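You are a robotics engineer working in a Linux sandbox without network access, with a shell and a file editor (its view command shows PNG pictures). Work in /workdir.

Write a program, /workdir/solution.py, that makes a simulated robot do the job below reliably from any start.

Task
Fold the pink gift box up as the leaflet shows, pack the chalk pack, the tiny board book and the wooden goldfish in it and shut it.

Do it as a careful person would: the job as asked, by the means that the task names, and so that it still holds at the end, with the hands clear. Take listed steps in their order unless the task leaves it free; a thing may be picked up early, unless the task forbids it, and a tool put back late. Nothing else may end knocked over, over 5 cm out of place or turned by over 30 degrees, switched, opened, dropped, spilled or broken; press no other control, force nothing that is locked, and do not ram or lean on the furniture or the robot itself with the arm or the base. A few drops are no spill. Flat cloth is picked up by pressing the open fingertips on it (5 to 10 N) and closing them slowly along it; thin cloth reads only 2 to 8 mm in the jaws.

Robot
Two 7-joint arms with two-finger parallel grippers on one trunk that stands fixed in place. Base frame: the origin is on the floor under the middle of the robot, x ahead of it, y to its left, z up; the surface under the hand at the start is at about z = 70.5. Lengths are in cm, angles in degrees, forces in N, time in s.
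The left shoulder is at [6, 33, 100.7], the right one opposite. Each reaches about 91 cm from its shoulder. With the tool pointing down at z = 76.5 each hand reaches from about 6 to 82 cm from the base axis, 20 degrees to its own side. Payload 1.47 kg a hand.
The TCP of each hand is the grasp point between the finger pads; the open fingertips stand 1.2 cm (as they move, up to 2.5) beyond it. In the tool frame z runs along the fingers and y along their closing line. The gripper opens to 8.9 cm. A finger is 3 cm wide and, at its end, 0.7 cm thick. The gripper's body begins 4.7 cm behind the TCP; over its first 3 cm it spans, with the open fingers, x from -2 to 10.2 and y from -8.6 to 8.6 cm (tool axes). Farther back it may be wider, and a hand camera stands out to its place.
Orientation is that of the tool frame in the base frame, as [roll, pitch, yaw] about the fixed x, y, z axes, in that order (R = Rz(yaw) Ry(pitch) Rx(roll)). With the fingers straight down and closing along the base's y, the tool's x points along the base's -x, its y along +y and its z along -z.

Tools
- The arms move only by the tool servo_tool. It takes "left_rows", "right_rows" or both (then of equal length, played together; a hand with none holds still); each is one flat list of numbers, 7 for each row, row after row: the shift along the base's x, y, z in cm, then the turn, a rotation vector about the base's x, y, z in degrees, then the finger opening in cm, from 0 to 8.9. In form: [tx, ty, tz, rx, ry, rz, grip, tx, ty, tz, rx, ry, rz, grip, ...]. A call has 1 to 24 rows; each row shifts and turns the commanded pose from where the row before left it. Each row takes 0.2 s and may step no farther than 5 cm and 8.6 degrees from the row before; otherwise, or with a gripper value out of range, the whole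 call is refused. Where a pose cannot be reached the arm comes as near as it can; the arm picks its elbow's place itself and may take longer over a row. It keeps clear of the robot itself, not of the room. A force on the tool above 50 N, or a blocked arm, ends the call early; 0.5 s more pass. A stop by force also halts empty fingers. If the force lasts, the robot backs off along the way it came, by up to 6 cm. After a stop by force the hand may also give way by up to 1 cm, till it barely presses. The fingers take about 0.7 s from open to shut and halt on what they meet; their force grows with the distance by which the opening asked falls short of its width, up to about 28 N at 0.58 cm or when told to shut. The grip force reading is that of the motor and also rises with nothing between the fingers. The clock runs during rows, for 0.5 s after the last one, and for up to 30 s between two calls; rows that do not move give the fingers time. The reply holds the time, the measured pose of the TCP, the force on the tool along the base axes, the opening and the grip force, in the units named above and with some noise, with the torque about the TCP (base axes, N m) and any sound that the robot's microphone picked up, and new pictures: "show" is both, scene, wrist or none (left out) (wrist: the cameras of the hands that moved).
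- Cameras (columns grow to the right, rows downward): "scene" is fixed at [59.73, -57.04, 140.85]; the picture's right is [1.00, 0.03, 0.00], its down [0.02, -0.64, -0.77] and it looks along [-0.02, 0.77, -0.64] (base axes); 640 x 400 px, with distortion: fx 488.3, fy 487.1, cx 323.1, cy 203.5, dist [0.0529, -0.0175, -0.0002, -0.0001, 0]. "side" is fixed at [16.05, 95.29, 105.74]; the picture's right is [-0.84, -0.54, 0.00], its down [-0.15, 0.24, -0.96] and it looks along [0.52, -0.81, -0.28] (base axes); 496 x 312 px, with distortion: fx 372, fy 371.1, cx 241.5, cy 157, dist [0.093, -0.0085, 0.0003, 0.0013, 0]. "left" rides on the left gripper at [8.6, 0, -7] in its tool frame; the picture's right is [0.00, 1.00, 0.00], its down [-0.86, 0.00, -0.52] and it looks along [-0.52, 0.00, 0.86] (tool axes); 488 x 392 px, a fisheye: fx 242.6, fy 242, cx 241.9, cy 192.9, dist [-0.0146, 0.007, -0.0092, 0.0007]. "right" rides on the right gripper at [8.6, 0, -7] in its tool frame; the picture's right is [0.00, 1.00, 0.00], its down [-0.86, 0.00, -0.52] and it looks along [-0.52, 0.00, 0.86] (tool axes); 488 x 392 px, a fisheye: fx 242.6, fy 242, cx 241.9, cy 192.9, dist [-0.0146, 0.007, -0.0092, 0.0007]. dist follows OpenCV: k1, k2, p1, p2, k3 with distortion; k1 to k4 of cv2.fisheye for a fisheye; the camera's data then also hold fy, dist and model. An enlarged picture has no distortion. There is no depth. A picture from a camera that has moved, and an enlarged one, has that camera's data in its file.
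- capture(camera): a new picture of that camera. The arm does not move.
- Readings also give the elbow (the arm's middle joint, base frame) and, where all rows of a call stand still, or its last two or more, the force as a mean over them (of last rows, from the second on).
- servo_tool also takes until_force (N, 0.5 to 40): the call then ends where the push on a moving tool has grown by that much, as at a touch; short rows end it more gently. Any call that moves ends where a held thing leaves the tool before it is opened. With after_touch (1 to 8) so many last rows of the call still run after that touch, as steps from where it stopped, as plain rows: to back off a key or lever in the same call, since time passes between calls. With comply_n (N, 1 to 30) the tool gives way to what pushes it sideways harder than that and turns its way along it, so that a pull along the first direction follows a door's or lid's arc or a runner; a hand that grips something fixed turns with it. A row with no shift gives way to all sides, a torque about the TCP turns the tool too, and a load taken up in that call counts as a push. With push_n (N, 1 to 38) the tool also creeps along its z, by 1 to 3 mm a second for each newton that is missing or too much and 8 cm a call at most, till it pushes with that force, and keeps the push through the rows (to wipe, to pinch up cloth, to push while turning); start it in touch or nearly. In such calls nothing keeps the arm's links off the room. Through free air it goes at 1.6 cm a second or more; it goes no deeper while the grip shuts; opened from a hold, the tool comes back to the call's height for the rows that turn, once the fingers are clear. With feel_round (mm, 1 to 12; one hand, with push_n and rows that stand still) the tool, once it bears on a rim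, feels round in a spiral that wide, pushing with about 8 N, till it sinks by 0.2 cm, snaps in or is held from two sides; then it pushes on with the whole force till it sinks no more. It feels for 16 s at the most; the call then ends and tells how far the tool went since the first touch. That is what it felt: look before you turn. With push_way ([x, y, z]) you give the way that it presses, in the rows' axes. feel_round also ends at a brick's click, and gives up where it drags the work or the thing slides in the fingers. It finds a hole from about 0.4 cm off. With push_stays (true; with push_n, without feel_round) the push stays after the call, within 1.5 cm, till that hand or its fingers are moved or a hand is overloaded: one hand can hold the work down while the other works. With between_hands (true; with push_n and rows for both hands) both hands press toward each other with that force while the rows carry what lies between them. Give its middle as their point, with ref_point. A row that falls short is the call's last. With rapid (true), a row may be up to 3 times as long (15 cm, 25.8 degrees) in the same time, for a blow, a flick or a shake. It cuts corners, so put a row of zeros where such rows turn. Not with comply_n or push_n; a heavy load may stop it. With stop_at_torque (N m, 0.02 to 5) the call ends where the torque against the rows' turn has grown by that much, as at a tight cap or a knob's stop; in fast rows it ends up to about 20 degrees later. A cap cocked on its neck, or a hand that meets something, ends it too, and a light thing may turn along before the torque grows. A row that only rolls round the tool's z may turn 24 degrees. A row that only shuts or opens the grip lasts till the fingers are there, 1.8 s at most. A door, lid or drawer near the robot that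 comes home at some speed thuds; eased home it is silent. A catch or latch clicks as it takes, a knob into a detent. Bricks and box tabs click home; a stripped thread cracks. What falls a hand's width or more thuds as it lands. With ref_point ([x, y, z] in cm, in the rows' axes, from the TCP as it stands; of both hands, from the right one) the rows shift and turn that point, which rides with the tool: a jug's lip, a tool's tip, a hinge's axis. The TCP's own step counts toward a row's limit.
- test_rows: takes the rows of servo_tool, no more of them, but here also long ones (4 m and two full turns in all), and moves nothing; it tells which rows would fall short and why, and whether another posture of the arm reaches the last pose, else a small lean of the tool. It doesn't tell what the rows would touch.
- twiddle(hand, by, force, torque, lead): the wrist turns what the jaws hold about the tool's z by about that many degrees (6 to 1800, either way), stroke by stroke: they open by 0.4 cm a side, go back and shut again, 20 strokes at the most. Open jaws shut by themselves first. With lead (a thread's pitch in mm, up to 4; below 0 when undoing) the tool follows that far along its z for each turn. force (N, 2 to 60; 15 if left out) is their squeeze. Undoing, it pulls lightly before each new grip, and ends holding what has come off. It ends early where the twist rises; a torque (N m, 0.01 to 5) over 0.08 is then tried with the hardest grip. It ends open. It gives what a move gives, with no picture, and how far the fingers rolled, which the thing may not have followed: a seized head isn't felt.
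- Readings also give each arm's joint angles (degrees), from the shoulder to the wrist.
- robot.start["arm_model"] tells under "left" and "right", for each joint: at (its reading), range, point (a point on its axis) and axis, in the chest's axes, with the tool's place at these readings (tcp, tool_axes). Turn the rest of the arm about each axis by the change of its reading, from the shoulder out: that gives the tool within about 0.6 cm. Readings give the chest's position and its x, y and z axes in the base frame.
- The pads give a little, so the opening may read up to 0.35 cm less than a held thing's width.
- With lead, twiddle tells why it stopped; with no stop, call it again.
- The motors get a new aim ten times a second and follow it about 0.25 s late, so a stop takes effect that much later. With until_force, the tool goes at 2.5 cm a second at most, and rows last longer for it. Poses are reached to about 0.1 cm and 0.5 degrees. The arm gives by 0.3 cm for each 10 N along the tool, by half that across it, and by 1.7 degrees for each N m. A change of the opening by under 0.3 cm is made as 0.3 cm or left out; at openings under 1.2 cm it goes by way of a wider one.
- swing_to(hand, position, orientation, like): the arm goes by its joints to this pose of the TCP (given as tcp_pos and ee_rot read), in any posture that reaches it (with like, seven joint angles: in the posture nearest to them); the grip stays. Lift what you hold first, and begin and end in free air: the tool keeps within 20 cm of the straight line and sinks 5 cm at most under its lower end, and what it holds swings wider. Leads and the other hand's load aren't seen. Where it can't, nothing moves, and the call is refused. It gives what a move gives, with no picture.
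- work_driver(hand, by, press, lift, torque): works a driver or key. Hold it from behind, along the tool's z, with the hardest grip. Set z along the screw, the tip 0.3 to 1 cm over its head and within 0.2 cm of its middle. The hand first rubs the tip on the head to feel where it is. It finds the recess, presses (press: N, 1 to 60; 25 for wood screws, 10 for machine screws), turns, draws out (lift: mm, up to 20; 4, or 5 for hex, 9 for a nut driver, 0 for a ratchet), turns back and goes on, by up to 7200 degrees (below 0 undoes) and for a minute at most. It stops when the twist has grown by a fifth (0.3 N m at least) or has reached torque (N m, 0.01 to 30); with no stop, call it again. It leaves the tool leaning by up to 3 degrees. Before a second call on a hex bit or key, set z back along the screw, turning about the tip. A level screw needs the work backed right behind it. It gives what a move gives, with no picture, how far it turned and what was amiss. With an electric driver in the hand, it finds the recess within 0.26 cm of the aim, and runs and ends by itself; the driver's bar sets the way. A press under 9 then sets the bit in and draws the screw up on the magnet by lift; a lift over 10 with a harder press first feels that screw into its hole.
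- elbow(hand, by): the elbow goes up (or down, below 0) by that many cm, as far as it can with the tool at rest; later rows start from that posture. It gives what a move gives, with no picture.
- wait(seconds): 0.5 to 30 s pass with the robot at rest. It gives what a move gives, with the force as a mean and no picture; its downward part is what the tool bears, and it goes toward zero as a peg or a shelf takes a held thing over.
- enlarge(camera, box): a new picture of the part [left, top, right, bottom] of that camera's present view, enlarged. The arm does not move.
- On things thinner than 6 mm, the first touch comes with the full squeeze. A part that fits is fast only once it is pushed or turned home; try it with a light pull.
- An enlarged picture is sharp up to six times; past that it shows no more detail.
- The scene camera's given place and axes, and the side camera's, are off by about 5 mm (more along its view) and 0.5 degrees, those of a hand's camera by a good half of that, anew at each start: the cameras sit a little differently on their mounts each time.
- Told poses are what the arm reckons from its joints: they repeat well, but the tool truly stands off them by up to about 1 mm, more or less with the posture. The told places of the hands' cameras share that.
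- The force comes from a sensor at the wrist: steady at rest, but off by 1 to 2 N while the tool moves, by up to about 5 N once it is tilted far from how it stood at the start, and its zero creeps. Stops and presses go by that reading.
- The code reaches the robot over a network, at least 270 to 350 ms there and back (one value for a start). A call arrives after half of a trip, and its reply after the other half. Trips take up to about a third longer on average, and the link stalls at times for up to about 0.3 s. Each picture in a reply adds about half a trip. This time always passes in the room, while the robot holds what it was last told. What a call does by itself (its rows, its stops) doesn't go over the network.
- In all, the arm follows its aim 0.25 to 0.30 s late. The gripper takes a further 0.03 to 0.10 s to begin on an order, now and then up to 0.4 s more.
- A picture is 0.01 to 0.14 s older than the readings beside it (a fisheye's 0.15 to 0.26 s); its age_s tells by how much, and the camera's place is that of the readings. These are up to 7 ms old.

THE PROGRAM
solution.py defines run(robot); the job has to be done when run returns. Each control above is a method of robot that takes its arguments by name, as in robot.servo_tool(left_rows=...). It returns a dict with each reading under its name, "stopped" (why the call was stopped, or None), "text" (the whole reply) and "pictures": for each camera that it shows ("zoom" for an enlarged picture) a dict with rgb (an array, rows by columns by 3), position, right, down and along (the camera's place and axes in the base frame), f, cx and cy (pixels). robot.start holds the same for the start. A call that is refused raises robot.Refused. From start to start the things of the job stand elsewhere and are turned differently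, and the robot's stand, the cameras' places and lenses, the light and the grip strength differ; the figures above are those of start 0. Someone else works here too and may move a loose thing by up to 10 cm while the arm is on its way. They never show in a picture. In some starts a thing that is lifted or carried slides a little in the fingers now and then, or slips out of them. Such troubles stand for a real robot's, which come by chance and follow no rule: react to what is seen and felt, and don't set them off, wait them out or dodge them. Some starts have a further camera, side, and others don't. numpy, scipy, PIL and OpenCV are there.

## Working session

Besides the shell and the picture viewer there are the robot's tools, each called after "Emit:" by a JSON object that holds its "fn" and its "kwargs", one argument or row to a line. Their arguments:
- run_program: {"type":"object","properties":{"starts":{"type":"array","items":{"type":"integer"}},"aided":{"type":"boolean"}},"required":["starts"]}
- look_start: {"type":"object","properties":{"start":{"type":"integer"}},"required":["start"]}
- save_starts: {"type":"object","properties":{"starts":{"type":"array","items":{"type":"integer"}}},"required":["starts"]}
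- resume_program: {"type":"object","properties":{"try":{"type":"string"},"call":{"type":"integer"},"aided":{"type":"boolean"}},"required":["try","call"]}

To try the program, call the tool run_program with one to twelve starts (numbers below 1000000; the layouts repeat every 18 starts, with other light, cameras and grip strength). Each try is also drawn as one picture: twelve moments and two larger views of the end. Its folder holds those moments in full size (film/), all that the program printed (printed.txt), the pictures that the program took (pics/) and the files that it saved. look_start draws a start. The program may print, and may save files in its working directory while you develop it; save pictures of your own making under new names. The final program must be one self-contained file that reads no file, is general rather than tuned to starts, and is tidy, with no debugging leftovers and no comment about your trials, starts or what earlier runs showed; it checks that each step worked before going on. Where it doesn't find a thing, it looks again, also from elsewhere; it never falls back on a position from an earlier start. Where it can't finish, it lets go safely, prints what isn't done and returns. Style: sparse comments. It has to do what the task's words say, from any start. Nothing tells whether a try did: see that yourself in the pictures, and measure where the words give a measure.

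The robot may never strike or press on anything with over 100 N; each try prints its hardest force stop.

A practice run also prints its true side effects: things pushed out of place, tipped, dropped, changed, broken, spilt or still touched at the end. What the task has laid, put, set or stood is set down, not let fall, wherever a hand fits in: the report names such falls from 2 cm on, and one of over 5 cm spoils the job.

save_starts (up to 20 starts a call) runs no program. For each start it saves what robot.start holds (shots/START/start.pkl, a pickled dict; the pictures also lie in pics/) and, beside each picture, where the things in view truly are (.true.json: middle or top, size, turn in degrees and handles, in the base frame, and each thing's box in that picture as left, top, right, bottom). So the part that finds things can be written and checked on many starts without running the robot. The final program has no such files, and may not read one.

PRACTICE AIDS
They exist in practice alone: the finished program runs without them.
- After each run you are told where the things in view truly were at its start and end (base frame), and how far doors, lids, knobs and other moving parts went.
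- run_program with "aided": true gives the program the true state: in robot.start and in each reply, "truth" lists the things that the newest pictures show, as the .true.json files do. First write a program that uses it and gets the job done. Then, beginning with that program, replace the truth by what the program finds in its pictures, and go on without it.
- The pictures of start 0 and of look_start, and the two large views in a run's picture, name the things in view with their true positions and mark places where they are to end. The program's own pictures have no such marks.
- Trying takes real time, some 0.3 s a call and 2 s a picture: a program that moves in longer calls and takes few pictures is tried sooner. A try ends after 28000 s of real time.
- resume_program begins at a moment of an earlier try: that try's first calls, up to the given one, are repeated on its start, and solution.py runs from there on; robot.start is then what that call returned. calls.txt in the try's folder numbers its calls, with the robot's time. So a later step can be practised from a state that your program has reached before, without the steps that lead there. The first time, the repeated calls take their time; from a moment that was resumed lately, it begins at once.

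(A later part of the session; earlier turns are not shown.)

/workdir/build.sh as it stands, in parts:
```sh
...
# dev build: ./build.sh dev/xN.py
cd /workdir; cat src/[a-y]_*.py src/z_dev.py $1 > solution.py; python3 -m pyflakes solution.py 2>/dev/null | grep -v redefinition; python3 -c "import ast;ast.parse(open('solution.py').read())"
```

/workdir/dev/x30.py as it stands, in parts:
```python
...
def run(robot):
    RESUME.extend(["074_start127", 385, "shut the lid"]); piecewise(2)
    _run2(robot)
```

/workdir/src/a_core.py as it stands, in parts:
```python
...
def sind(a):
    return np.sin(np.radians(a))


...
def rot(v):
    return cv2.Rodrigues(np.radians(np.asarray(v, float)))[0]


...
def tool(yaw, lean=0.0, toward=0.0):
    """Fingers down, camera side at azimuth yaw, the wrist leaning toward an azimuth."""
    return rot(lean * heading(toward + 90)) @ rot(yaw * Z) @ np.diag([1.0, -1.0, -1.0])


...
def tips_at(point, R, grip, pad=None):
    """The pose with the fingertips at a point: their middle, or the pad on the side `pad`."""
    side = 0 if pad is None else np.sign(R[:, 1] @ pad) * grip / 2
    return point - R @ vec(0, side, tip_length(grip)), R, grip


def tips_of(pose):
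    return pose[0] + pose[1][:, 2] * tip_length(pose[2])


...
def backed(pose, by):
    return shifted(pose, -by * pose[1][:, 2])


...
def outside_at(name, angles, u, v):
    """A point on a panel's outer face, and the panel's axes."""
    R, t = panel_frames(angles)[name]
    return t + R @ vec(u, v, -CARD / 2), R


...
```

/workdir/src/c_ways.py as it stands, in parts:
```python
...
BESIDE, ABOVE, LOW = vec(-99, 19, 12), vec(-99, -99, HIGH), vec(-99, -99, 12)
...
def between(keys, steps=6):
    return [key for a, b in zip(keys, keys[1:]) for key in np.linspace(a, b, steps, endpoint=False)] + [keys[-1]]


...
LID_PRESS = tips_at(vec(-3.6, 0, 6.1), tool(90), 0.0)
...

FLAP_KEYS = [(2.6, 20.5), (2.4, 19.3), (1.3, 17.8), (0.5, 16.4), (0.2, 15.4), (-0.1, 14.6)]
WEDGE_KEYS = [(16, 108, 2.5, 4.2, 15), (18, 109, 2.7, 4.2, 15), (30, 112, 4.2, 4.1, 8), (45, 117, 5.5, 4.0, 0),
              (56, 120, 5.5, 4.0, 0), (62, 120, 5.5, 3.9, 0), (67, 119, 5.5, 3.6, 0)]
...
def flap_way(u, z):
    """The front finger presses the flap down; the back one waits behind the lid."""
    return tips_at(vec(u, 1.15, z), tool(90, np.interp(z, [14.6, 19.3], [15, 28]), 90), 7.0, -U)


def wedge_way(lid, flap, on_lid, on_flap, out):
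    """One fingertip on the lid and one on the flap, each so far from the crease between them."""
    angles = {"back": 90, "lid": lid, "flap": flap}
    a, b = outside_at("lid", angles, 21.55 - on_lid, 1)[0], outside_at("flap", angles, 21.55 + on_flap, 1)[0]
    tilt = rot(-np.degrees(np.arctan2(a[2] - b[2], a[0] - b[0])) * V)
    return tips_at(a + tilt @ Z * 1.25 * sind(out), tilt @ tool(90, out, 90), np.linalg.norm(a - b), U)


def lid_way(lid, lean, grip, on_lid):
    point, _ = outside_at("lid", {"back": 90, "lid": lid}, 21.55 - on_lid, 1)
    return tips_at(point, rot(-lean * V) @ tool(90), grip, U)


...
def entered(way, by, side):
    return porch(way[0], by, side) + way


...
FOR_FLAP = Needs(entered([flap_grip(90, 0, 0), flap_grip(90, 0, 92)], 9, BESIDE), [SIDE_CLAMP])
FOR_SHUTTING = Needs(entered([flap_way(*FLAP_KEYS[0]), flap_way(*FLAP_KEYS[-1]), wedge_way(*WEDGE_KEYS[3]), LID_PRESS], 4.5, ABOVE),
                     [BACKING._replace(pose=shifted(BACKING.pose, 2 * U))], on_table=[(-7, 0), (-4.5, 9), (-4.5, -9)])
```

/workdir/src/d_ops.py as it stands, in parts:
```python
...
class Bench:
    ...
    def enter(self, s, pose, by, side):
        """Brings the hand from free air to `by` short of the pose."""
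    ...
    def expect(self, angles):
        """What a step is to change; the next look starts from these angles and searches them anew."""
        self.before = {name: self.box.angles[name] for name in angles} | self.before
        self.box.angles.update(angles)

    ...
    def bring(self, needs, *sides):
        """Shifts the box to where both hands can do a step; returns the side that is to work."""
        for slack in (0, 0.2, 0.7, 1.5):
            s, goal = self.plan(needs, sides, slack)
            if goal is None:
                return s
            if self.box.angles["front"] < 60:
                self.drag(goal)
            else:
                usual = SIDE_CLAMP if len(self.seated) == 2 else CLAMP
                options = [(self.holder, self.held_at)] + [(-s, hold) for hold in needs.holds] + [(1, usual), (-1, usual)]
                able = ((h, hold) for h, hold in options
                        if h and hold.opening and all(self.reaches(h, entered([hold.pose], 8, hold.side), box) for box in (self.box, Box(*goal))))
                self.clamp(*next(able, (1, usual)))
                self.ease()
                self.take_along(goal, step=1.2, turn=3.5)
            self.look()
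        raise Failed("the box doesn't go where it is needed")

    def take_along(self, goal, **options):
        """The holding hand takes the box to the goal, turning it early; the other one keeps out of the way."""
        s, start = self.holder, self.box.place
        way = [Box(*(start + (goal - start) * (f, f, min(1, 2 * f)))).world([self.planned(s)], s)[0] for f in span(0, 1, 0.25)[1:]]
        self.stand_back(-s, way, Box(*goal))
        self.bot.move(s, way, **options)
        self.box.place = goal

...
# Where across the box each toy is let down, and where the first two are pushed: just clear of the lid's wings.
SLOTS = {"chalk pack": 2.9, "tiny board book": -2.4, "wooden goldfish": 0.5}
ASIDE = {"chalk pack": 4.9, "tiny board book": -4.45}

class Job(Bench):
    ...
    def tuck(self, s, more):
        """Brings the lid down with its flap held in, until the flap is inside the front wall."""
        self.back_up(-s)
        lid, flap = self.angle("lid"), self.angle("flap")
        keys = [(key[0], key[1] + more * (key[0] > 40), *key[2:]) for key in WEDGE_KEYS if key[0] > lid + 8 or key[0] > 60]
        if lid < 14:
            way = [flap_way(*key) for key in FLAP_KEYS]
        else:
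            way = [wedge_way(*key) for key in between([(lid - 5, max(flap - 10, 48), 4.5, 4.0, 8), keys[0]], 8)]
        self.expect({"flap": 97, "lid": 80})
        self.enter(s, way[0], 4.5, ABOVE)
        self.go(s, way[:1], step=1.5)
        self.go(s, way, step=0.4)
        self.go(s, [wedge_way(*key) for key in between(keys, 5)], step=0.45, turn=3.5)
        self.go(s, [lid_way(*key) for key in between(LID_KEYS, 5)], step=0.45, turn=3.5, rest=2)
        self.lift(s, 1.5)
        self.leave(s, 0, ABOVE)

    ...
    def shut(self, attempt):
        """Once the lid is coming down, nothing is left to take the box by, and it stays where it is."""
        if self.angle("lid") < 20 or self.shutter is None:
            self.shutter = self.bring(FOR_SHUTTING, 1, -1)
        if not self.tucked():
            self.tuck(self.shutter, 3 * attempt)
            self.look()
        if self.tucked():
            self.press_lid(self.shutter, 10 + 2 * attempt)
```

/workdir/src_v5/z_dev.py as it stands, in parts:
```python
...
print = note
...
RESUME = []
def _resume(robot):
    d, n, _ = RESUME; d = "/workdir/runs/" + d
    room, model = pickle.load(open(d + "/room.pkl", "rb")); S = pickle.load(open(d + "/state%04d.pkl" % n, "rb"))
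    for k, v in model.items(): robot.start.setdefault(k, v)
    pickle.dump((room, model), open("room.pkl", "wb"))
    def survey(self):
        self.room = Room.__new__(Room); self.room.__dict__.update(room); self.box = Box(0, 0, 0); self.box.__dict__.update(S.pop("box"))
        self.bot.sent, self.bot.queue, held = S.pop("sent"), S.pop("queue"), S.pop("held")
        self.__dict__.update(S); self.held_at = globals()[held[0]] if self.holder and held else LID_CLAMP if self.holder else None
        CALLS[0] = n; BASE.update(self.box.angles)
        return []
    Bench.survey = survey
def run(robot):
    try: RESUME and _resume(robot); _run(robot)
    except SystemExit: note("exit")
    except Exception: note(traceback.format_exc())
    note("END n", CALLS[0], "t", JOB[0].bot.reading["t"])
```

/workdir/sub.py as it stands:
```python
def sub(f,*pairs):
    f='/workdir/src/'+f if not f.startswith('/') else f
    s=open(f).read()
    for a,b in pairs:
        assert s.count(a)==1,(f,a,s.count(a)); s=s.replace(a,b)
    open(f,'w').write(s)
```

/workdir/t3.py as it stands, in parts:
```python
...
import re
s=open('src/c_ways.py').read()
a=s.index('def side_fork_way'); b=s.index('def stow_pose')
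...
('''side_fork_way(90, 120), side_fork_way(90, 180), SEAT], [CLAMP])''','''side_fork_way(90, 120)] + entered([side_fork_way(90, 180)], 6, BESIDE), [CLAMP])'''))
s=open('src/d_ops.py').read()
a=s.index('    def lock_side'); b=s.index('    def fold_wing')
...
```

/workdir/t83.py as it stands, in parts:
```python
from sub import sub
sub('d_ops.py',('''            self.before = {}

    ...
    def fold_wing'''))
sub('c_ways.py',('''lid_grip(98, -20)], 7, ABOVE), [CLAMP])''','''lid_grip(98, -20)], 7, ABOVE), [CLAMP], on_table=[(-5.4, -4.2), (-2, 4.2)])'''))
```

Emit:
{"fn": "resume_program", "kwargs": {
  "try": "074_start127",
  "call": 385,
  "aided": true
}}

```text
start 127: the program ran to its end; ended at 1213 s after 84 calls; force stops 0; side effects: none; picture: runs/075_start127/film.png
truly, at the start (base frame, cm): pink gift box middle [54.9, 15.7, 70.6], turned -45.0 degrees; chalk pack middle [53.3, -26.1, 71.9], turned 83.0 degrees; pink gift box inside top [55.2, 16.0, 70.8], turned -45.0 degrees; tiny board book middle [58.3, -15.6, 71.9], turned 100.0 degrees; wooden goldfish middle [62.1, -26.9, 71.9], turned 96.0 degrees; wooden play tray middle [58.1, -20.1, 71.2], turned 88.0 degrees; pink gift box left outer wall middle [46.5, 23.9, 70.6], turned to -0.0 degrees (shut 90.0, open 0.0); pink gift box left wall top middle [44.2, 26.2, 70.6], turned to 0.0 degrees (shut 90.0, open 0.0); pink gift box left front ear middle [41.4, 17.5, 70.6], turned to -0.0 degrees (shut 90.0, open 0.0); pink gift box left back ear middle [52.9, 29.1, 70.6], turned to 0.0 degrees (shut 90.0, open 0.0); pink gift box front wall middle [49.1, 9.8, 70.6], turned to 0.0 degrees (shut 90.0, open 0.0); pink gift box left inner wall middle [42.0, 28.5, 70.6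], turned to 0.0 degrees (shut 90.0, open 0.0); pink gift box back wall middle [60.7, 21.6, 70.6], turned to -0.0 degrees (shut 90.0, open 0.0); pink gift box left lid wing middle [59.5, 34.3, 70.6], turned to 0.0 degrees (shut 90.0, open 0.0); pink gift box lid middle [66.4, 27.4, 70.6], turned to -0.0 degrees (shut 90.0, open 0.0); pink gift box right outer wall middle [63.3, 7.4, 70.6], turned to -0.0 degrees (shut 90.0, open 0.0)
truly, at the end (base frame, cm): pink gift box middle [48.4, 7.7, 70.6], turned -84.0 degrees; chalk pack middle [48.8, 12.6, 71.6], turned 8.0 degrees; pink gift box inside top [48.8, 7.7, 70.8], turned -84.0 degrees; tiny board book middle [49.5, 2.6, 71.6], turned -171.0 degrees; wooden goldfish middle [49.2, 8.1, 71.6], turned -167.0 degrees; pink gift box right wall top middle [49.2, -0.8, 76.5], turned to 89.7 degrees (shut 90.0, open 0.0); pink gift box tuck flap middle [43.3, 7.2, 75.8], turned to 98.9 degrees (shut 90.0, open 0.0); pink gift box lid middle [48.5, 7.7, 77.4], turned to 78.6 degrees (shut 90.0, open 0.0); pink gift box right lid wing middle [48.8, -0.1, 75.3], turned to 88.6 degrees (shut 90.0, open 0.0); pink gift box right front ear middle [46.1, -1.1, 73.4], turned to 89.5 degrees (shut 90.0, open 0.0); pink gift box front wall middle [43.0, 7.1, 73.5], turned to 89.5 degrees (shut 90.0, open 0.0); pink gift box right inner wall middle [49.1, -0.4, 73.6], turned to 89.6 degrees (shut 90.0, open 0.0); pink gift box right outer wall middle [49.2, -1.2, 73.6], turned to 89.5 degrees (shut 90.0, open 0.0); pink gift box left wall top middle [47.5, 16.1, 76.5], turned to 89.7 degrees (shut 90.0, open 0.0); pink gift box left lid wing middle [47.3, 15.2, 75.3], turned to 93.6 degrees (shut 90.0, open 0.0); pink gift box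 right back ear middle [52.2, -0.5, 73.4], turned to 89.5 degrees (shut 90.0, open 0.0)
truly, parts that move: pink gift box left outer wall turns from 90 (shut) to 0 (open) degrees: -0 at the start, -0 to 90.4 on the way, 89.5 at the end; pink gift box left wall top turns from 90 (shut) to 0 (open) degrees: 0 at the start, 0 to 91.1 on the way, 89.7 at the end; pink gift box left front ear turns from 90 (shut) to 0 (open) degrees: -0 at the start, -7.5 to 89.9 on the way, 89.5 at the end; pink gift box left back ear turns from 90 (shut) to 0 (open) degrees: 0 at the start, -0.9 to 131.6 on the way, 89.5 at the end; pink gift box front wall turns from 90 (shut) to 0 (open) degrees: 0 at the start, 0 to 138.4 on the way, 89.5 at the end; pink gift box left inner wall turns from 90 (shut) to 0 (open) degrees: 0 at the start, 0 to 111.4 on the way, 89.6 at the end; pink gift box back wall turns from 90 (shut) to 0 (open) degrees: -0 at the start, -0 to 140.6 on the way, 90.9 at the end; pink gift box left lid wing turns from 90 (shut) to 0 (open) degrees: 0 at the start, 0 to 166.5 on the way, 93.6 at the end
```

```bash
cd /workdir && cat $(ls -d runs/* | tail -1)/log.txt | cut -c1-230
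```

```text
 look 1 n 387 [50.   8.3  5.4] d [  0.8 -13.6   0.8] flap=36(50) rbe=84(90) ro=86(90) rw=89(85) err [ 0.    0.05 -0.64]  2.8s
# shut the lid 0 n 387 t 1085.0
   swing 391 shut/tuck/back_up/look/go_to_look:1019 right [-53   7  50  -1  18   1 -13]
 look 2 n 395 [49.8  7.8  5. ] d [-0.2 -0.5 -0.4] rbe=84 ro=86 err [ 0.04 -0.18 -0.13]  5.2s
 look 3 n 398 [49.7  7.9  6.2] d [-0.1  0.1  1.1] rbe=84(90) err [ 0.05 -0.11  0.61]  0.3s
1/1 L1 F50 B90 W94/85 front(on 4.71 off 1.42) back(on -4.16 off 4.27) tip(1.36 19.61) w7.00 [ 6.86 -0.25  4.29] F[-0.7 -0.7 -0.1] [ 6.08 -1.09 20.49] F[-0.1 -1.2  1.1] d [-0.1  0.1 -1. ] 4.54 -5.17 0.24
2/6 L4 F50 B90 W94/85 front(on 3.58 off 1.02) back(on -2.68 off 4.85) tip(0.49 19.32) w7.00 [ 6.86 -0.25  4.29] F[-0.9 -0.8 -0.1] [ 5.83 -1.13 19.3 ] F[ 0.1 -1.1  1.3] d [-0.1  0.1 -1. ] 4.54 -5.17 0.24
4/6 L15 F77 B90 W94/85 front(on 2.17 off 0.63) back(on 0.60 off 4.76) tip(-2.45 15.78) w7.08 [ 6.86 -0.25  4.29] F[-0.8 -0.9 -0.2] [ 3.94 -1.13 16.64] F[-0.9 -0.5  4.9] d [-0.1  0.1 -1. ] 4.54 -5.17 0.24
6/6 L21 F103 B90 W94/85 front(on 1.93 off 0.41) back(on 2.52 off 4.48) tip(-2.63 12.67) w7.12 [ 6.87 -0.24  4.3 ] F[-0.4 -0.9 -0.2] [ 3.28 -1.14 14.94] F[-2.2 -1.5  6.8] d [-0.   0.  -0.2] 4.62 -5.18 0.23
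2/31 L26 F106 B90 W94/85 front(on 2.07 off 0.28) back(on 2.25 off 1.63) tip(-3.06 11.69) w4.40 [ 6.86 -0.25  4.29] F[-0.6 -0.6 -0.3] [ 1.11 -1.07 14.05] F[-1.2 -1.9  5.2] d [-0.   0.  -0.2] 4.62 -5.19 0.23
4/31 L27 F107 B90 W94/85 front(on 2.17 off 0.32) back(on 2.31 off 1.51) tip(-3.09 11.56) w4.40 [ 6.87 -0.24  4.3 ] F[-0.6 -0.8 -0.1] [ 1.04 -1.02 13.92] F[-1.2 -2.1  5.1] d [0.1 0.  0.2] 4.63 -5.18 0.23
6/31 L27 F108 B90 W94/85 front(on 2.17 off 0.33) back(on 2.37 off 1.49) tip(-3.09 11.42) w4.40 [ 6.87 -0.25  4.3 ] F[-0.6 -0.7 -0.1] [ 0.97 -1.02 13.83] F[-1.8 -2.5  5.5] d [0.1 0.  0.2] 4.63 -5.18 0.23
8/31 L31 F110 B90 W94/85 front(on 2.28 off 0.26) back(on 3.00 off 1.20) tip(-3.29 10.61) w4.44 [ 6.87 -0.25  4.29] F[-0.4 -0.8  0. ] [ 0.45 -0.97 13.03] F[-1.6 -2.1  5.7] d [0.1 0.  0.2] 4.63 -5.18 0.23
10/31 L33 F110 B91 W94/85 front(on 2.92 off 0.19) back(on 3.64 off 0.77) tip(-3.41 10.39) w4.76 [ 6.87 -0.25  4.29] F[-0.3 -1.1 -0.2] [ 0.1  -1.   12.24] F[-1.7 -1.2  4.9] d [0.1 0.  0.2] 4.63 -5.18 0.23
12/31 L29 F114 B91 W94/85 front(on 4.24 off 0.16) back(on 4.28 off -0.03) tip(-2.95 10.60) w4.96 [ 6.85 -0.25  4.29] F[-0.9 -1.  -0.1] [-0.11 -1.01 11.39] F[ 0.4 -0.7  3.7] d [0.1 0.  0.2] 4.63 -5.18 0.23
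14/31 L33 F116 B91 W94/86 front(on 4.42 off 0.12) back(on 4.78 off -0.07) tip(-3.14 9.93) w5.16 [ 6.86 -0.25  4.29] F[-0.7 -1.  -0.1] [-0.35 -1.05 10.66] F[ 0.1 -1.7  5.4] d [0.1 0.  0.2] 4.63 -5.18 0.23
16/31 L38 F119 B91 W94/87 front(on 4.55 off 0.09) back(on 5.39 off -0.11) tip(-3.26 9.07) w5.36 [ 6.86 -0.24  4.29] F[-0.8 -1.   0. ] [-0.5  -1.04  9.77] F[-0.3 -1.8  6.2] d [0.1 0.  0.2] 4.63 -5.18 0.23
18/31 L44 F119 B91 W94/88 front(on 4.48 off 0.09) back(on 5.43 off -0.10) tip(-3.46 8.25) w5.32 [ 6.86 -0.25  4.29] F[-0.8 -0.8 -0.2] [-0.78 -0.99  9.23] F[ 0.4 -0.8  4.7] d [ 0.1  0.  -0.3] 4.63 -5.08 0.34
20/31 L47 F122 B91 W94/88 front(on 4.62 off 0.11) back(on 5.57 off -0.11) tip(-3.35 7.65) w5.28 [ 6.86 -0.25  4.29] F[-0.8 -0.9 -0.2] [-0.95 -1.02  8.69] F[-0.2 -0.9  4.1] d [-0.   0.  -0.3] 4.74 -5.17 0.34
22/31 L51 F123 B91 W94/88 front(on 4.56 off 0.09) back(on 5.61 off -0.10) tip(-3.36 7.06) w5.20 [ 6.86 -0.24  4.29] F[-0.8 -0.9 -0.1] [-1.14 -1.01  8.28] F[-1.1 -2.2  4.8] d [-0.1  0.   0.1] 4.75 -5.08 0.33
24/31 L53 F123 B91 W94/88 front(on 4.59 off 0.11) back(on 5.68 off -0.10) tip(-3.36 6.75) w5.24 [ 6.86 -0.25  4.29] F[-0.9 -0.8 -0.3] [-1.19 -1.01  8.03] F[-0.8 -2.1  5. ] d [-0.1  0.   0.1] 4.75 -5.08 0.33
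26/31 L56 F123 B91 W94/88 front(on 4.59 off 0.06) back(on 5.72 off -0.10) tip(-3.41 6.39) w5.24 [ 6.86 -0.25  4.29] F[-0.8 -0.9 -0.1] [-1.24 -0.98  7.75] F[ 0.3 -0.5  4.2] d [-0.1  0.   0.1] 4.84 -5.08 0.33
28/31 L56 F123 B91 W94/88 front(on 4.58 off 0.05) back(on 5.71 off -0.09) tip(-3.43 6.28) w5.24 [ 6.86 -0.25  4.29] F[-0.8 -0.9 -0.1] [-1.27 -0.97  7.69] F[ 0.1 -0.9  5.4] d [-0.1  0.   0.1] 4.84 -5.08 0.33
30/31 L58 F122 B91 W94/88 front(on 4.45 off 0.05) back(on 5.70 off -0.08) tip(-3.48 6.01) w5.24 [ 6.86 -0.25  4.29] F[-0.8 -1.  -0.1] [-1.34 -0.97  7.55] F[ 0.3 -1.2  5.7] d [-0.1  0.   0.1] 4.84 -5.08 0.33
31/31 L59 F122 B91 W94/88 front(on 4.45 off 0.10) back(on 5.69 off -0.09) tip(-3.49 5.90) w5.28 [ 6.86 -0.25  4.29] F[-0.7 -1.  -0.2] [-1.39 -0.96  7.48] F[-0.1 -1.3  5.6] d [-0.1  0.   0.1] 4.84 -5.08 0.33
2/16 L61 F112 B91 W94/88 front(on 4.28 off 0.11) back(on 5.72 off -0.10) tip(-4.44 5.65) w6.00 [ 6.86 -0.25  4.29] F[-0.8 -0.9  0.1] [-1.74 -0.99  7.37] F[ 1.6 -0.6  4.3] d [-0.   0.  -0.1] 4.85 -5.07 0.34
4/16 L61 F105 B91 W94/88 front(on 4.40 off 0.19) back(on 5.79 off -0.12) tip(-5.03 5.64) w6.60 [ 6.86 -0.25  4.29] F[-0.9 -0.8  0. ] [-2.12 -0.98  7.28] F[ 0.5 -1.7  5.2] d [-0.1  0.  -0.1] 4.85 -5.07 0.35
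6/16 L62 F105 B91 W94/88 front(on 4.44 off 0.58) back(on 5.91 off -0.10) tip(-5.04 5.57) w7.08 [ 6.86 -0.24  4.29] F[-0.8 -0.9 -0.3] [-2.37 -1.01  7.23] F[ 1.  -0.7  4.5] d [-0.2  0.  -0.1] 4.84 -5.08 0.33
8/16 L64 F105 B91 W94/88 front(on 3.89 off 0.75) back(on 5.93 off -0.08) tip(-5.04 5.20) w7.08 [ 6.86 -0.25  4.29] F[-0.8 -1.   0. ] [-2.64 -0.98  7.25] F[ 0.8 -1.3  5.9] d [-0.4  0.1 -0.3] 4.84 -5.18 0.33
10/16 L67 F104 B91 W94/88 front(on 3.24 off 1.22) back(on 6.00 off -0.05) tip(-5.04 4.61) w7.44 [ 6.86 -0.25  4.29] F[-0.7 -1.   0. ] [-2.98 -0.96  7.18] F[ 1.1 -0.9  4.6] d [-0.5  0.1 -0.3] 4.83 -5.19 0.33
12/16 L71 F103 B91 W94/88 front(on 2.37 off 1.29) back(on 6.03 off 0.01) tip(-5.03 3.87) w7.44 [ 6.86 -0.25  4.29] F[-0.9 -0.9  0. ] [-3.37 -0.98  7.09] F[ 1.5 -1.2  4.2] d [-0.9  0.  -0.3] 4.82 -5.19 0.32
14/16 L74 F102 B91 W94/88 front(on 1.80 off 1.47) back(on 5.89 off -0.03) tip(-5.02 3.41) w7.44 [ 6.86 -0.25  4.29] F[-0.7 -0.9 -0.3] [-3.69 -0.98  7.04] F[ 0.6 -1.4  5. ] d [-1.   0.  -0.8] 4.84 -5.18 0.33
16/16 L78 F99 B91 W94/89 front(on 1.03 off 1.43) back(on 5.93 off -0.02) tip(-5.02 2.63) w7.44 [ 6.86 -0.25  4.29] F[-0.8 -0.9 -0.2] [-4.05 -0.97  6.85] F[ 1.  -1.5  4.8] d [-1.3 -0.1 -0.4] 4.92 -5.10 0.42
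 look 4 n 459 [48.3  7.6  5.2] d [-1.4 -0.3 -0.9] flap=95 lid=82(78) rw=89(89) err [-0.19 -0.14 -0.34]  0.4s
 look 5 n 469 [48.3  7.4  5.5] d [-0.  -0.1  0.2] flap=100(99) lid=81(79) ro=86(90) err [-0.11 -0.26 -0.14]  1.2s
exit
END n 469 t 1212.2
```

```bash
cd /workdir && cat > e1.py <<'E'
from sub import sub
s=open('src/c_ways.py').read()
a=s.index('FLAP_KEYS = ['); b=s.index('def lid_way(')
s=s[:a]+'''TUCK_KEYS = [(31, 110, 0, 0), (44, 116, 0, 0), (53, 118, 1, 0), (62, 118, 11, 0), (72, 118, 20, 0)]
LID_KEYS = [(72, 20, 5.1), (74, 11, 5.6), (76, 6, 7.2), (84, 0, 7.5)]


def bending_keys(lid, flap):
    """The lid yields as the flap is pressed; fingers that follow it don't have to slide on the flap."""
    last = max(24, min(lid + 6, 53))
    return [(lid + (last - lid) * a, flap + (100 - flap) * b, 0, gap)
            for a, b, gap in ((0, 0, 2.5), (0.45, 0.16, 2.0), (0.75, 0.44, 1.2), (0.92, 0.8, 0.3), (1, 1, 0))]


def tuck_way(lid, flap, tilt, gap):
    """One fingertip on the flap, the other `gap` behind the lid; a flap that points up meets the fingertip's outer edge."""
    angles, edge = {"back": 90, "lid": lid, "flap": flap}, 0.65 * (lid + flap < 90)
    point = outside_at("flap", angles, 25.05 + edge, 1)[0] + edge * U
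    hinge, axes = outside_at("lid", angles, 11.2, 1)
    turn, out = rot(-tilt * V), np.interp(point[2], [9.5, 14, 19], [0, 15, 28])
    grip = (hinge - point) @ axes[:, 2] / (turn[:, 0] @ axes[:, 2]) + gap
    return tips_at(point + 1.25 * sind(out) * turn[:, 2], turn @ tool(90, out, 90), grip, -U)


'''+s[b:]
open('src/c_ways.py','w').write(s)
sub('c_ways.py',
('''def lid_way(lid, lean, grip, on_lid):
    point, _ = outside_at("lid", {"back": 90, "lid": lid}, 21.55 - on_lid, 1)''','''def lid_way(lid, lean, grip):
    point, _ = outside_at("lid", {"back": 90, "lid": lid}, 15.85, 1)'''),
('''entered([flap_way(*FLAP_KEYS[0]), flap_way(*FLAP_KEYS[-1]), wedge_way(*WEDGE_KEYS[3]), LID_PRESS], 4.5, ABOVE),''',
 '''entered([tuck_way(*key) for key in bending_keys(0, 50)[::4] + TUCK_KEYS[::2]] + [LID_PRESS], 4.5, ABOVE),'''))
s=open('src/d_ops.py').read()
a=s.index('        keys = [(key[0], key[1] + more'); b=s.index('        self.go(s, [lid_way(*key)')
s=s[:a]+'''        keys = bending_keys(lid, flap)
        keys += [np.add(key, (more * (key[0] > 70), more, 0, 0)) for key in TUCK_KEYS if key[0] > keys[-1][0] + 3]
        way = [tuck_way(*key) for key in between(keys, 4)]
        self.expect({"flap": 97, "lid": 80})
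        self.enter(s, way[0], 4.5, ABOVE)
        self.go(s, [backed(way[0], 1.2)], step=1.5)
        self.go(s, way, step=0.45, turn=3.5, rest=1)
'''+s[b:]
open('src/d_ops.py','w').write(s)
sub('d_ops.py',('self.tuck(self.shutter, 3 * attempt)','self.tuck(self.shutter, min(3, 1.5 * attempt))'),
('''                self.take_along(goal, step=1.2, turn=3.5)''','''                self.take_along(goal, step=0.7, turn=1.8)'''),
('"wooden goldfish": 0.5}','"wooden goldfish": 0.65}'),('''{"chalk pack": 4.9, "tiny board book": -4.45}''','''{"chalk pack": 4.85, "tiny board book": -4.05}'''))
sub('z_dev.py',('''    Bench.survey = survey
''','''    Bench.survey = survey
    go, look = Bench.go, Bench.look
    Bench.go = lambda self, *a, **k: None if RESUME else go(self, *a, **k)
    Bench.look = lambda self: None if RESUME else look(self)
'''))
E
python3 e1.py && sed -i 's/piecewise(2)$/piecewise(3)/' dev/x30.py && ./build.sh dev/x30.py && cat > t92.py <<'E'
import numpy as np,glob
exec(''.join(open(f).read() for f in sorted(glob.glob('/workdir/src/[a-y]*.py'))))
np.set_printoptions(precision=2,suppress=True,linewidth=200)
for k in bending_keys(2,50)+TUCK_KEYS:
    p=tuck_way(*k); t=tips_of(p); print(np.round(k),t-p[1][:,1]*p[2]/2*np.sign(p[1][0,1]),t+p[1][:,1]*p[2]/2*np.sign(p[1][0,1]),round(p[2],2))
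for k in LID_KEYS:
    p=lid_way(*k); t=tips_of(p); print(np.round(k),t-p[1][:,1]*p[2]/2*np.sign(p[1][0,1]),t+p[1][:,1]*p[2]/2*np.sign(p[1][0,1]),round(p[2],2))
E
python3 t92.py; grep -n "def tuck" -A20 src/d_ops.py | head -22
```

```text
[ 2. 50.  0.  2.] [ 2.5   1.   19.53] [ 7.59  1.   19.53] 5.08
[12. 58.  0.  2.] [ 0.07  1.   18.14] [ 5.08  1.   18.14] 5.01
[18. 72.  0.  1.] [-1.39  1.   16.29] [ 3.43  1.   16.29] 4.81
[22. 90.  0.  0.] [-1.81  1.   14.67] [ 2.42  1.   14.67] 4.23
[ 24 100   0   0] [-1.79  1.   13.85] [ 2.16  1.   13.85] 3.95
[ 31 110   0   0] [-2.24  1.   12.37] [ 1.81  1.   12.37] 4.06
[ 44 116   0   0] [-3.12  1.   10.19] [ 1.53  1.   10.19] 4.65
[ 53 118   1   0] [-3.55  1.    8.73] [1.8  1.   8.83] 5.35
[ 62 118  11   0] [-3.88  1.    7.3 ] [1.26 1.   8.3 ] 5.24
[ 72 118  20   0] [-3.97  1.    5.67] [1.06 1.   7.5 ] 5.35
[72. 20.  5.] [-3.77  1.    5.77] [1.02 1.   7.51] 5.1
[74. 11.  6.] [-4.53  1.    6.29] [0.97 1.   7.36] 5.6
[76.  6.  7.] [-6.24  1.    6.45] [0.92 1.   7.2 ] 7.2
[84.  0.  8.] [-6.71  1.    6.57] [0.79 1.   6.57] 7.5
498:    def tuck(self, s, more):
499-        """Brings the lid down with its flap held in, until the flap is inside the front wall."""
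500-        self.back_up(-s)
501-        lid, flap = self.angle("lid"), self.angle("flap")
502-        keys = bending_keys(lid, flap)
503-        keys += [np.add(key, (more * (key[0] > 70), more, 0, 0)) for key in TUCK_KEYS if key[0] > keys[-1][0] + 3]
504-        way = [tuck_way(*key) for key in between(keys, 4)]
505-        self.expect({"flap": 97, "lid": 80})
506-        self.enter(s, way[0], 4.5, ABOVE)
507-        self.go(s, [backed(way[0], 1.2)], step=1.5)
508-        self.go(s, way, step=0.45, turn=3.5, rest=1)
509-        self.go(s, [lid_way(*key) for key in between(LID_KEYS, 5)], step=0.45, turn=3.5, rest=2)
510-        self.lift(s, 1.5)
511-        self.leave(s, 0, ABOVE)
512-
513-    def press_lid(self, s, force):
514-        self.let_go()
515-        self.expect({"flap": 88, "lid": 91})
516-        self.enter(s, shifted(LID_PRESS, 4 * Z), 0, ABOVE)
517-        self.go(s, [shifted(LID_PRESS, -0.3 * Z)], step=0.3, until_force=force - 1)
518-        self.bot.stay(s, 10, push_n=force, push_way=DOWN)
--
```

```bash
cd /workdir && sed -i 's/LID_KEYS = \[(72, 20, 5.1), (74, 11, 5.6), (76, 6, 7.2)/LID_KEYS = [(72, 20, 5.35), (74, 10, 5.5), (76, 5, 7.2)/' src/c_ways.py && ./build.sh dev/x30.py
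```

```text
(no output)
```

Emit:
{"fn": "resume_program", "kwargs": {
  "try": "074_start127",
  "call": 385,
  "aided": true
}}

```text
start 127: the program ran to its end; ended at 1189 s after 65 calls; force stops 0; side effects: none; picture: runs/076_start127/film.png
truly, at the start (base frame, cm): pink gift box middle [54.9, 15.7, 70.6], turned -45.0 degrees; chalk pack middle [53.3, -26.1, 71.9], turned 83.0 degrees; pink gift box inside top [55.2, 16.0, 70.8], turned -45.0 degrees; tiny board book middle [58.3, -15.6, 71.9], turned 100.0 degrees; wooden goldfish middle [62.1, -26.9, 71.9], turned 96.0 degrees; wooden play tray middle [58.1, -20.1, 71.2], turned 88.0 degrees; pink gift box left outer wall middle [46.5, 23.9, 70.6], turned to -0.0 degrees (shut 90.0, open 0.0); pink gift box left wall top middle [44.2, 26.2, 70.6], turned to 0.0 degrees (shut 90.0, open 0.0); pink gift box left front ear middle [41.4, 17.5, 70.6], turned to -0.0 degrees (shut 90.0, open 0.0); pink gift box left back ear middle [52.9, 29.1, 70.6], turned to 0.0 degrees (shut 90.0, open 0.0); pink gift box front wall middle [49.1, 9.8, 70.6], turned to 0.0 degrees (shut 90.0, open 0.0); pink gift box left inner wall middle [42.0, 28.5, 70.6], turned to 0.0 degrees (shut 90.0, open 0.0); pink gift box back wall middle [60.7, 21.6, 70.6], turned to -0.0 degrees (shut 90.0, open 0.0); pink gift box left lid wing middle [59.5, 34.3, 70.6], turned to 0.0 degrees (shut 90.0, open 0.0); pink gift box lid middle [66.4, 27.4, 70.6], turned to -0.0 degrees (shut 90.0, open 0.0); pink gift box right outer wall middle [63.3, 7.4, 70.6], turned to -0.0 degrees (shut 90.0, open 0.0)
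truly, at the end (base frame, cm): pink gift box middle [49.0, 20.4, 70.6], turned -101.0 degrees; tiny board book middle [48.5, 15.2, 71.6], turned 170.0 degrees; wooden goldfish middle [49.7, 20.4, 71.6], turned 176.0 degrees; pink gift box left wall top middle [50.7, 28.8, 76.5], turned to 89.7 degrees (shut 90.0, open 0.0); pink gift box lid middle [49.2, 20.4, 77.4], turned to 78.8 degrees (shut 90.0, open 0.0); pink gift box left lid wing middle [50.2, 27.9, 75.3], turned to 93.6 degrees (shut 90.0, open 0.0); pink gift box tuck flap middle [44.1, 21.4, 75.8], turned to 98.8 degrees (shut 90.0, open 0.0); pink gift box right wall top middle [47.3, 12.1, 76.5], turned to 89.8 degrees (shut 90.0, open 0.0); pink gift box left outer wall middle [50.7, 29.1, 73.6], turned to 89.5 degrees (shut 90.0, open 0.0); pink gift box front wall middle [43.7, 21.5, 73.5], turned to 89.9 degrees (shut 90.0, open 0.0); pink gift box right lid wing middle [47.2, 12.9, 75.3], turned to 88.6 degrees (shut 90.0, open 0.0); pink gift box right outer wall middle [47.3, 11.8, 73.6], turned to 89.5 degrees (shut 90.0, open 0.0); pink gift box right inner wall middle [47.4, 12.5, 73.6], turned to 89.5 degrees (shut 90.0, open 0.0); pink gift box back wall middle [54.3, 19.4, 73.6], turned to 90.7 degrees (shut 90.0, open 0.0); wooden play tray middle [58.1, -20.1, 71.2], turned 88.0 degrees; left birch drawer middle [58.1, 14.4, 59.1], slid to 0.0 (shut 0.0, open 30.4)
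truly, parts that move: pink gift box left outer wall turns from 90 (shut) to 0 (open) degrees: -0 at the start, -0 to 89.5 on the way, 89.5 at the end; pink gift box left wall top turns from 90 (shut) to 0 (open) degrees: 0 at the start, 0 to 89.8 on the way, 89.7 at the end; pink gift box left front ear turns from 90 (shut) to 0 (open) degrees: -0 at the start, -0 to 89.5 on the way, 89.5 at the end; pink gift box left back ear turns from 90 (shut) to 0 (open) degrees: 0 at the start, 0 to 0 on the way, 0 at the end; pink gift box front wall turns from 90 (shut) to 0 (open) degrees: 0 at the start, 0 to 90 on the way, 89.9 at the end; pink gift box left inner wall turns from 90 (shut) to 0 (open) degrees: 0 at the start, 0 to 89.5 on the way, 89.5 at the end; pink gift box back wall turns from 90 (shut) to 0 (open) degrees: -0 at the start, -0 to 91.3 on the way, 90.7 at the end; pink gift box left lid wing turns from 90 (shut) to 0 (open) degrees: 0 at the start, 0 to 93.6 on the way, 93.6 at the end
```

```bash
cd /workdir && cat $(ls -d runs/* | tail -1)/log.txt | cut -c1-230
```

```text
# shut the lid 0 n 385 t 1082.9
  plan FOR_SHUTTING 1 [ 49.75  20.   -12.  ] lack [0.] [0.] 0.6s
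 look 1 n 389 [ 49.3  20.  -10.9] d [-0.5  0.   1.1] flap=53(50) ro=86(90) rw=89(85) err [ 0.08 -0.29 -0.62]  0.3s
 look 2 n 393 [ 49.3  20.  -10.8] d [-0.   0.   0.1]  err [ 0.06 -0.16 -0.39]  0.5s
 look 3 n 396 [ 49.2  20.  -11.4] d [-0.  -0.1 -0.6]  err [ 0.15 -0.22 -0.99]  0.3s
1/1 L1 F50 B90 W94/85 front(on 4.90 off 1.45) back(on -4.31 off 2.22) tip(1.36 19.61) w5.08 [ 4.94  1.56 20.63] F[-0.2 -0.6  0.2] [6.76 0.02 4.23] F[ 0.5 -0.7  0.9] d [-0.2  0.2  1. ] 4.54 -5.20 0.13
3/37 L8 F51 B90 W94/85 front(on 3.67 off 0.95) back(on -2.37 off 2.69) tip(-0.60 18.79) w5.08 [ 3.61  1.01 18.95] F[-0.4 -0.8  0. ] [6.76 0.02 4.23] F[ 0.4 -0.7  0.9] d [-0.2  0.2  1. ] 4.54 -5.20 0.13
6/37 L15 F59 B90 W94/85 front(on 3.37 off 0.82) back(on -1.25 off 2.42) tip(-2.29 17.39) w5.12 [ 2.1   1.01 17.8 ] F[-0.5 -0.7  1.6] [6.76 0.02 4.23] F[ 0.3 -0.6  1. ] d [-0.2  0.2  1. ] 4.54 -5.20 0.13
9/37 L19 F72 B90 W94/85 front(on 3.09 off 0.65) back(on -0.08 off 1.68) tip(-3.29 15.55) w4.80 [ 1.    1.02 16.39] F[-0.4 -0.7  1.4] [6.76 0.02 4.24] F[ 0.3 -0.8  1. ] d [-0.2  0.2  1. ] 4.54 -5.20 0.13
12/37 L23 F83 B90 W94/85 front(on 2.96 off 0.50) back(on 0.84 off 1.17) tip(-3.74 13.99) w4.56 [ 0.4   1.09 15.21] F[-1.2 -0.6  2.7] [6.76 0.02 4.24] F[ 0.4 -0.8  0.9] d [-0.1  0.3  0.7] 4.42 -5.22 0.11
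15/37 L25 F93 B91 W94/85 front(on 2.81 off 0.40) back(on 1.40 off 0.77) tip(-3.66 12.87) w4.16 [ 0.16  1.07 14.45] F[-2.1 -0.1  3.7] [6.77 0.02 4.24] F[ 0.7 -0.6  0.9] d [-0.1  0.3  0.5] 4.54 -5.20 0.13
18/37 L27 F102 B91 W94/85 front(on 2.90 off 0.29) back(on 1.98 off 0.40) tip(-3.48 11.85) w3.92 [-0.01  1.05 13.62] F[-2.1 -0.4  4. ] [6.77 0.01 4.24] F[ 1.  -0.7  0.9] d [-0.   0.3  0.1] 4.53 -5.22 0.12
21/37 L32 F111 B91 W94/85 front(on 2.90 off 0.17) back(on 2.87 off 0.34) tip(-3.32 10.52) w3.92 [-0.24  1.07 12.53] F[-2.2 -0.1  4.1] [6.76 0.02 4.24] F[ 0.7 -0.7  0.9] d [-0.   0.3  0.1] 4.53 -5.22 0.12
24/37 L36 F117 B91 W94/86 front(on 3.68 off 0.10) back(on 4.11 off -0.04) tip(-3.22 9.49) w4.36 [-0.61  1.07 10.97] F[-1.7 -0.5  5. ] [6.74 0.03 4.24] F[ 0.4 -0.7  1. ] d [-0.   0.3 -0. ] 4.53 -5.22 0.12
27/37 L41 F119 B91 W94/87 front(on 4.10 off 0.05) back(on 5.17 off -0.08) tip(-3.36 8.62) w5.00 [-0.7   1.01  9.76] F[-0.1 -0.6  4.9] [6.77 0.01 4.24] F[ 0.7 -0.9  1. ] d [-0.   0.3 -0.3] 4.56 -5.21 0.14
30/37 L48 F121 B91 W94/88 front(on 4.12 off 0.08) back(on 5.76 off -0.10) tip(-3.47 7.50) w5.32 [-0.87  1.05  8.77] F[ 0.1 -0.7  3.9] [6.76 0.02 4.24] F[ 0.3 -0.8  0.9] d [-0.   0.3 -0. ] 4.53 -5.22 0.12
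33/37 L56 F121 B91 W94/88 front(on 4.05 off 0.10) back(on 5.72 off -0.09) tip(-3.62 6.29) w5.32 [-1.23  1.01  7.95] F[-2.2 -0.8  4.1] [6.74 0.03 4.24] F[ 0.3 -0.6  1.1] d [-0.   0.3 -0. ] 4.53 -5.22 0.12
36/37 L64 F121 B91 W94/88 front(on 3.95 off 0.07) back(on 5.75 off -0.06) tip(-3.60 5.06) w5.32 [-1.42  1.04  7.1 ] F[-1.  -1.1  3.6] [6.78 0.01 4.25] F[ 1.2 -0.6  1.2] d [-0.   0.3 -0.2] 4.53 -5.21 0.12
37/37 L67 F121 B91 W94/88 front(on 3.99 off 0.07) back(on 5.80 off -0.12) tip(-3.54 4.63) w5.32 [-1.46  1.03  6.72] F[-1.8 -1.3  4.4] [6.77 0.01 4.25] F[ 0.9 -0.9  1.4] d [-0.   0.3 -0.1] 4.55 -5.21 0.14
3/16 L67 F119 B91 W94/88 front(on 3.64 off 0.06) back(on 5.80 off -0.08) tip(-3.67 4.66) w5.36 [-1.5   1.05  6.94] F[-1.  -0.8  5. ] [6.77 0.01 4.24] F[ 1.1 -0.7  0.9] d [-0.   0.3 -0.3] 4.56 -5.21 0.14
6/16 L68 F118 B91 W94/88 front(on 2.97 off 0.09) back(on 5.78 off -0.08) tip(-3.74 4.46) w5.36 [-1.62  1.05  7.12] F[-2.   0.5  6.2] [6.76 0.02 4.24] F[ 0.7 -0.9  0.9] d [-0.   0.3 -0.2] 4.53 -5.21 0.12
9/16 L68 F104 B91 W94/88 front(on 2.92 off 0.49) back(on 5.95 off -0.07) tip(-5.01 4.34) w6.60 [-2.14  1.02  7.1 ] F[-0.3 -0.4  4.4] [6.75 0.03 4.24] F[ 0.3 -0.9  1. ] d [-0.   0.4 -0. ] 4.43 -5.33 0.02
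12/16 L72 F103 B91 W94/88 front(on 2.27 off 1.14) back(on 6.02 off -0.05) tip(-5.01 3.69) w7.24 [-2.6   1.03  6.97] F[ 0.3 -0.6  3.9] [6.76 0.02 4.24] F[ 0.3 -0.6  0.9] d [-0.1  0.4 -0.2] 4.44 -5.31 0.12
15/16 L77 F100 B91 W94/89 front(on 1.32 off 1.49) back(on 6.00 off -0.06) tip(-5.00 2.80) w7.56 [-2.88  1.03  6.8 ] F[ 0.2 -0.5  3.6] [6.76 0.02 4.24] F[ 0.4 -0.7  1. ] d [-0.1  0.4  0.1] 4.43 -5.31 0.12
16/16 L78 F100 B91 W94/89 front(on 1.10 off 1.47) back(on 6.06 off -0.06) tip(-5.00 2.63) w7.60 [-2.87  1.03  6.78] F[ 0.2 -0.9  4.2] [6.76 0.02 4.24] F[ 0.4 -0.7  1. ] d [-0.1  0.4  0.1] 4.43 -5.31 0.12
 look 4 n 440 [ 49.1  20.2 -11.6] d [-0.2  0.2 -0.2] flap=98(100) lid=80(78) rw=89(89) err [-0.04 -0.23 -0.14]  0.6s
 look 5 n 450 [ 48.9  20.2 -11.6] d [-0.1  0.  -0. ] flap=99(99) lid=81(79) err [-0.07 -0.2  -0.51]  2.0s
exit
END n 450 t 1188.4
```

```bash
cd /workdir && ls && wc -l src/*.py && cat build.sh && cat dev/n1.py && cat dev/x30.py
```

```text
aa.py
aa2.py
aa3.py
aa4.py
aa5.py
aa6.py
build.sh
c1.py
c2.py
c3.py
c4.py
c5.py
c6.py
chk.py
dev
dry.py
e1.py
lb
lg
looks.py
mont.py
o1.py
opt.py
pics
r1.py
r2.py
r3.py
r4.py
r5.py
r6.py
r7.py
runs
shots
solution.py
src
src_v1
src_v2
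src_v3
src_v4
src_v5
start0
sub.py
t1.py
t2.py
t3.py
t70.py
t71.py
t72.py
t73.py
t80.py
t81.py
t82.py
t83.py
t90.py
t91.py
t92.py
tools_geom.py
tools_lay.py
tools_sheet.py
toytest.py
tv1.py
v
v.png
ve.py
ve2.py
ve3.py
vfit.py
vlib.py
vo.py
vres.py
vroom.py
wander.py
  388 src/a_core.py
  168 src/b_sight.py
  161 src/b_tfit.py
  232 src/c_ways.py
  534 src/d_ops.py
  235 src/e_main.py
  146 src/z_dev.py
 1864 total
#!/bin/bash
# dev build: ./build.sh dev/xN.py
cd /workdir; cat src/[a-y]_*.py src/z_dev.py $1 > solution.py; python3 -m pyflakes solution.py 2>/dev/null | grep -v redefinition; python3 -c "import ast;ast.parse(open('solution.py').read())"
MODE["net"]=False; MODE["limit"]=1500
MODE["net"]=False; MODE["limit"]=1500; MODE["q"]=False; MODE["tries"]=1
_go=Bench.go
def state(self, tag):
    T=_scene(self.bot); A=true_angles(T); tp=true_place(T); B=self.box; parts=[]
    for s in HAND:
        p=self.bot.measured(s); F=self.bot.force(s)@B.axes
        parts.append("%s F%s"%(B.local(tips_of(p)).round(2),F.round(1)))
    s=self.shutter; p,R,g=self.bot.measured(s); out=""
    if tp is not None and "lid" in A and "flap" in A:
        TB=Box(*tp); fr=panel_frames({"back":A.get("back",90),"lid":A["lid"],"flap":A["flap"]})
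        pads=sorted([TB.local(tips_of((p,R,g))+k*R[:,1]*g/2) for k in (1,-1)],key=lambda x:x[0])
        f=(pads[0]-fr["flap"][1])@fr["flap"][0]; l=(pads[1]-fr["lid"][1])@fr["lid"][0]
        tip=fr["flap"][1]+fr["flap"][0]@vec(26.75,0,0)
        out="front(on %.2f off %.2f) back(on %.2f off %.2f) tip(%.2f %.2f)"%(f[0]-21.55,-f[2]-.14,21.55-l[0],-l[2]-.14,tip[0],tip[2])
    toys=[ "%.2f"%Box(*tp).local(vec(*T[k]["centre"]))[1] for k in TOYS if k in T and tp is not None]
    note(tag, "L%.0f F%.0f B%.0f W%.0f/%.0f"%tuple(A.get(k,-1) for k in ("lid","flap","back","left wing","right wing")), out, "w%.2f"%g, *parts, "d",None if tp is None else np.r_[B.local(vec(*tp[:2],0))[:2],tp[2]-B.place[2]].round(1),*toys)
def piecewise(n):
    def go(self, s, way, **o):
        if not _caller().startswith("shut/tuck:") or o.get("until_force"): return _go(self,s,way,**o)
        for i in range(0,len(way),n):
            _go(self, s, way[i:i+n], **(o if i+n>=len(way) else {k:v for k,v in o.items() if k!="rest"})); self.bot.play(); state(self,"%d/%d"%(min(len(way),i+n),len(way)))
    Bench.go=go
_run2=run
def run(robot):
    RESUME.extend(["074_start127", 385, "shut the lid"]); piecewise(3)
    _run2(robot)
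```

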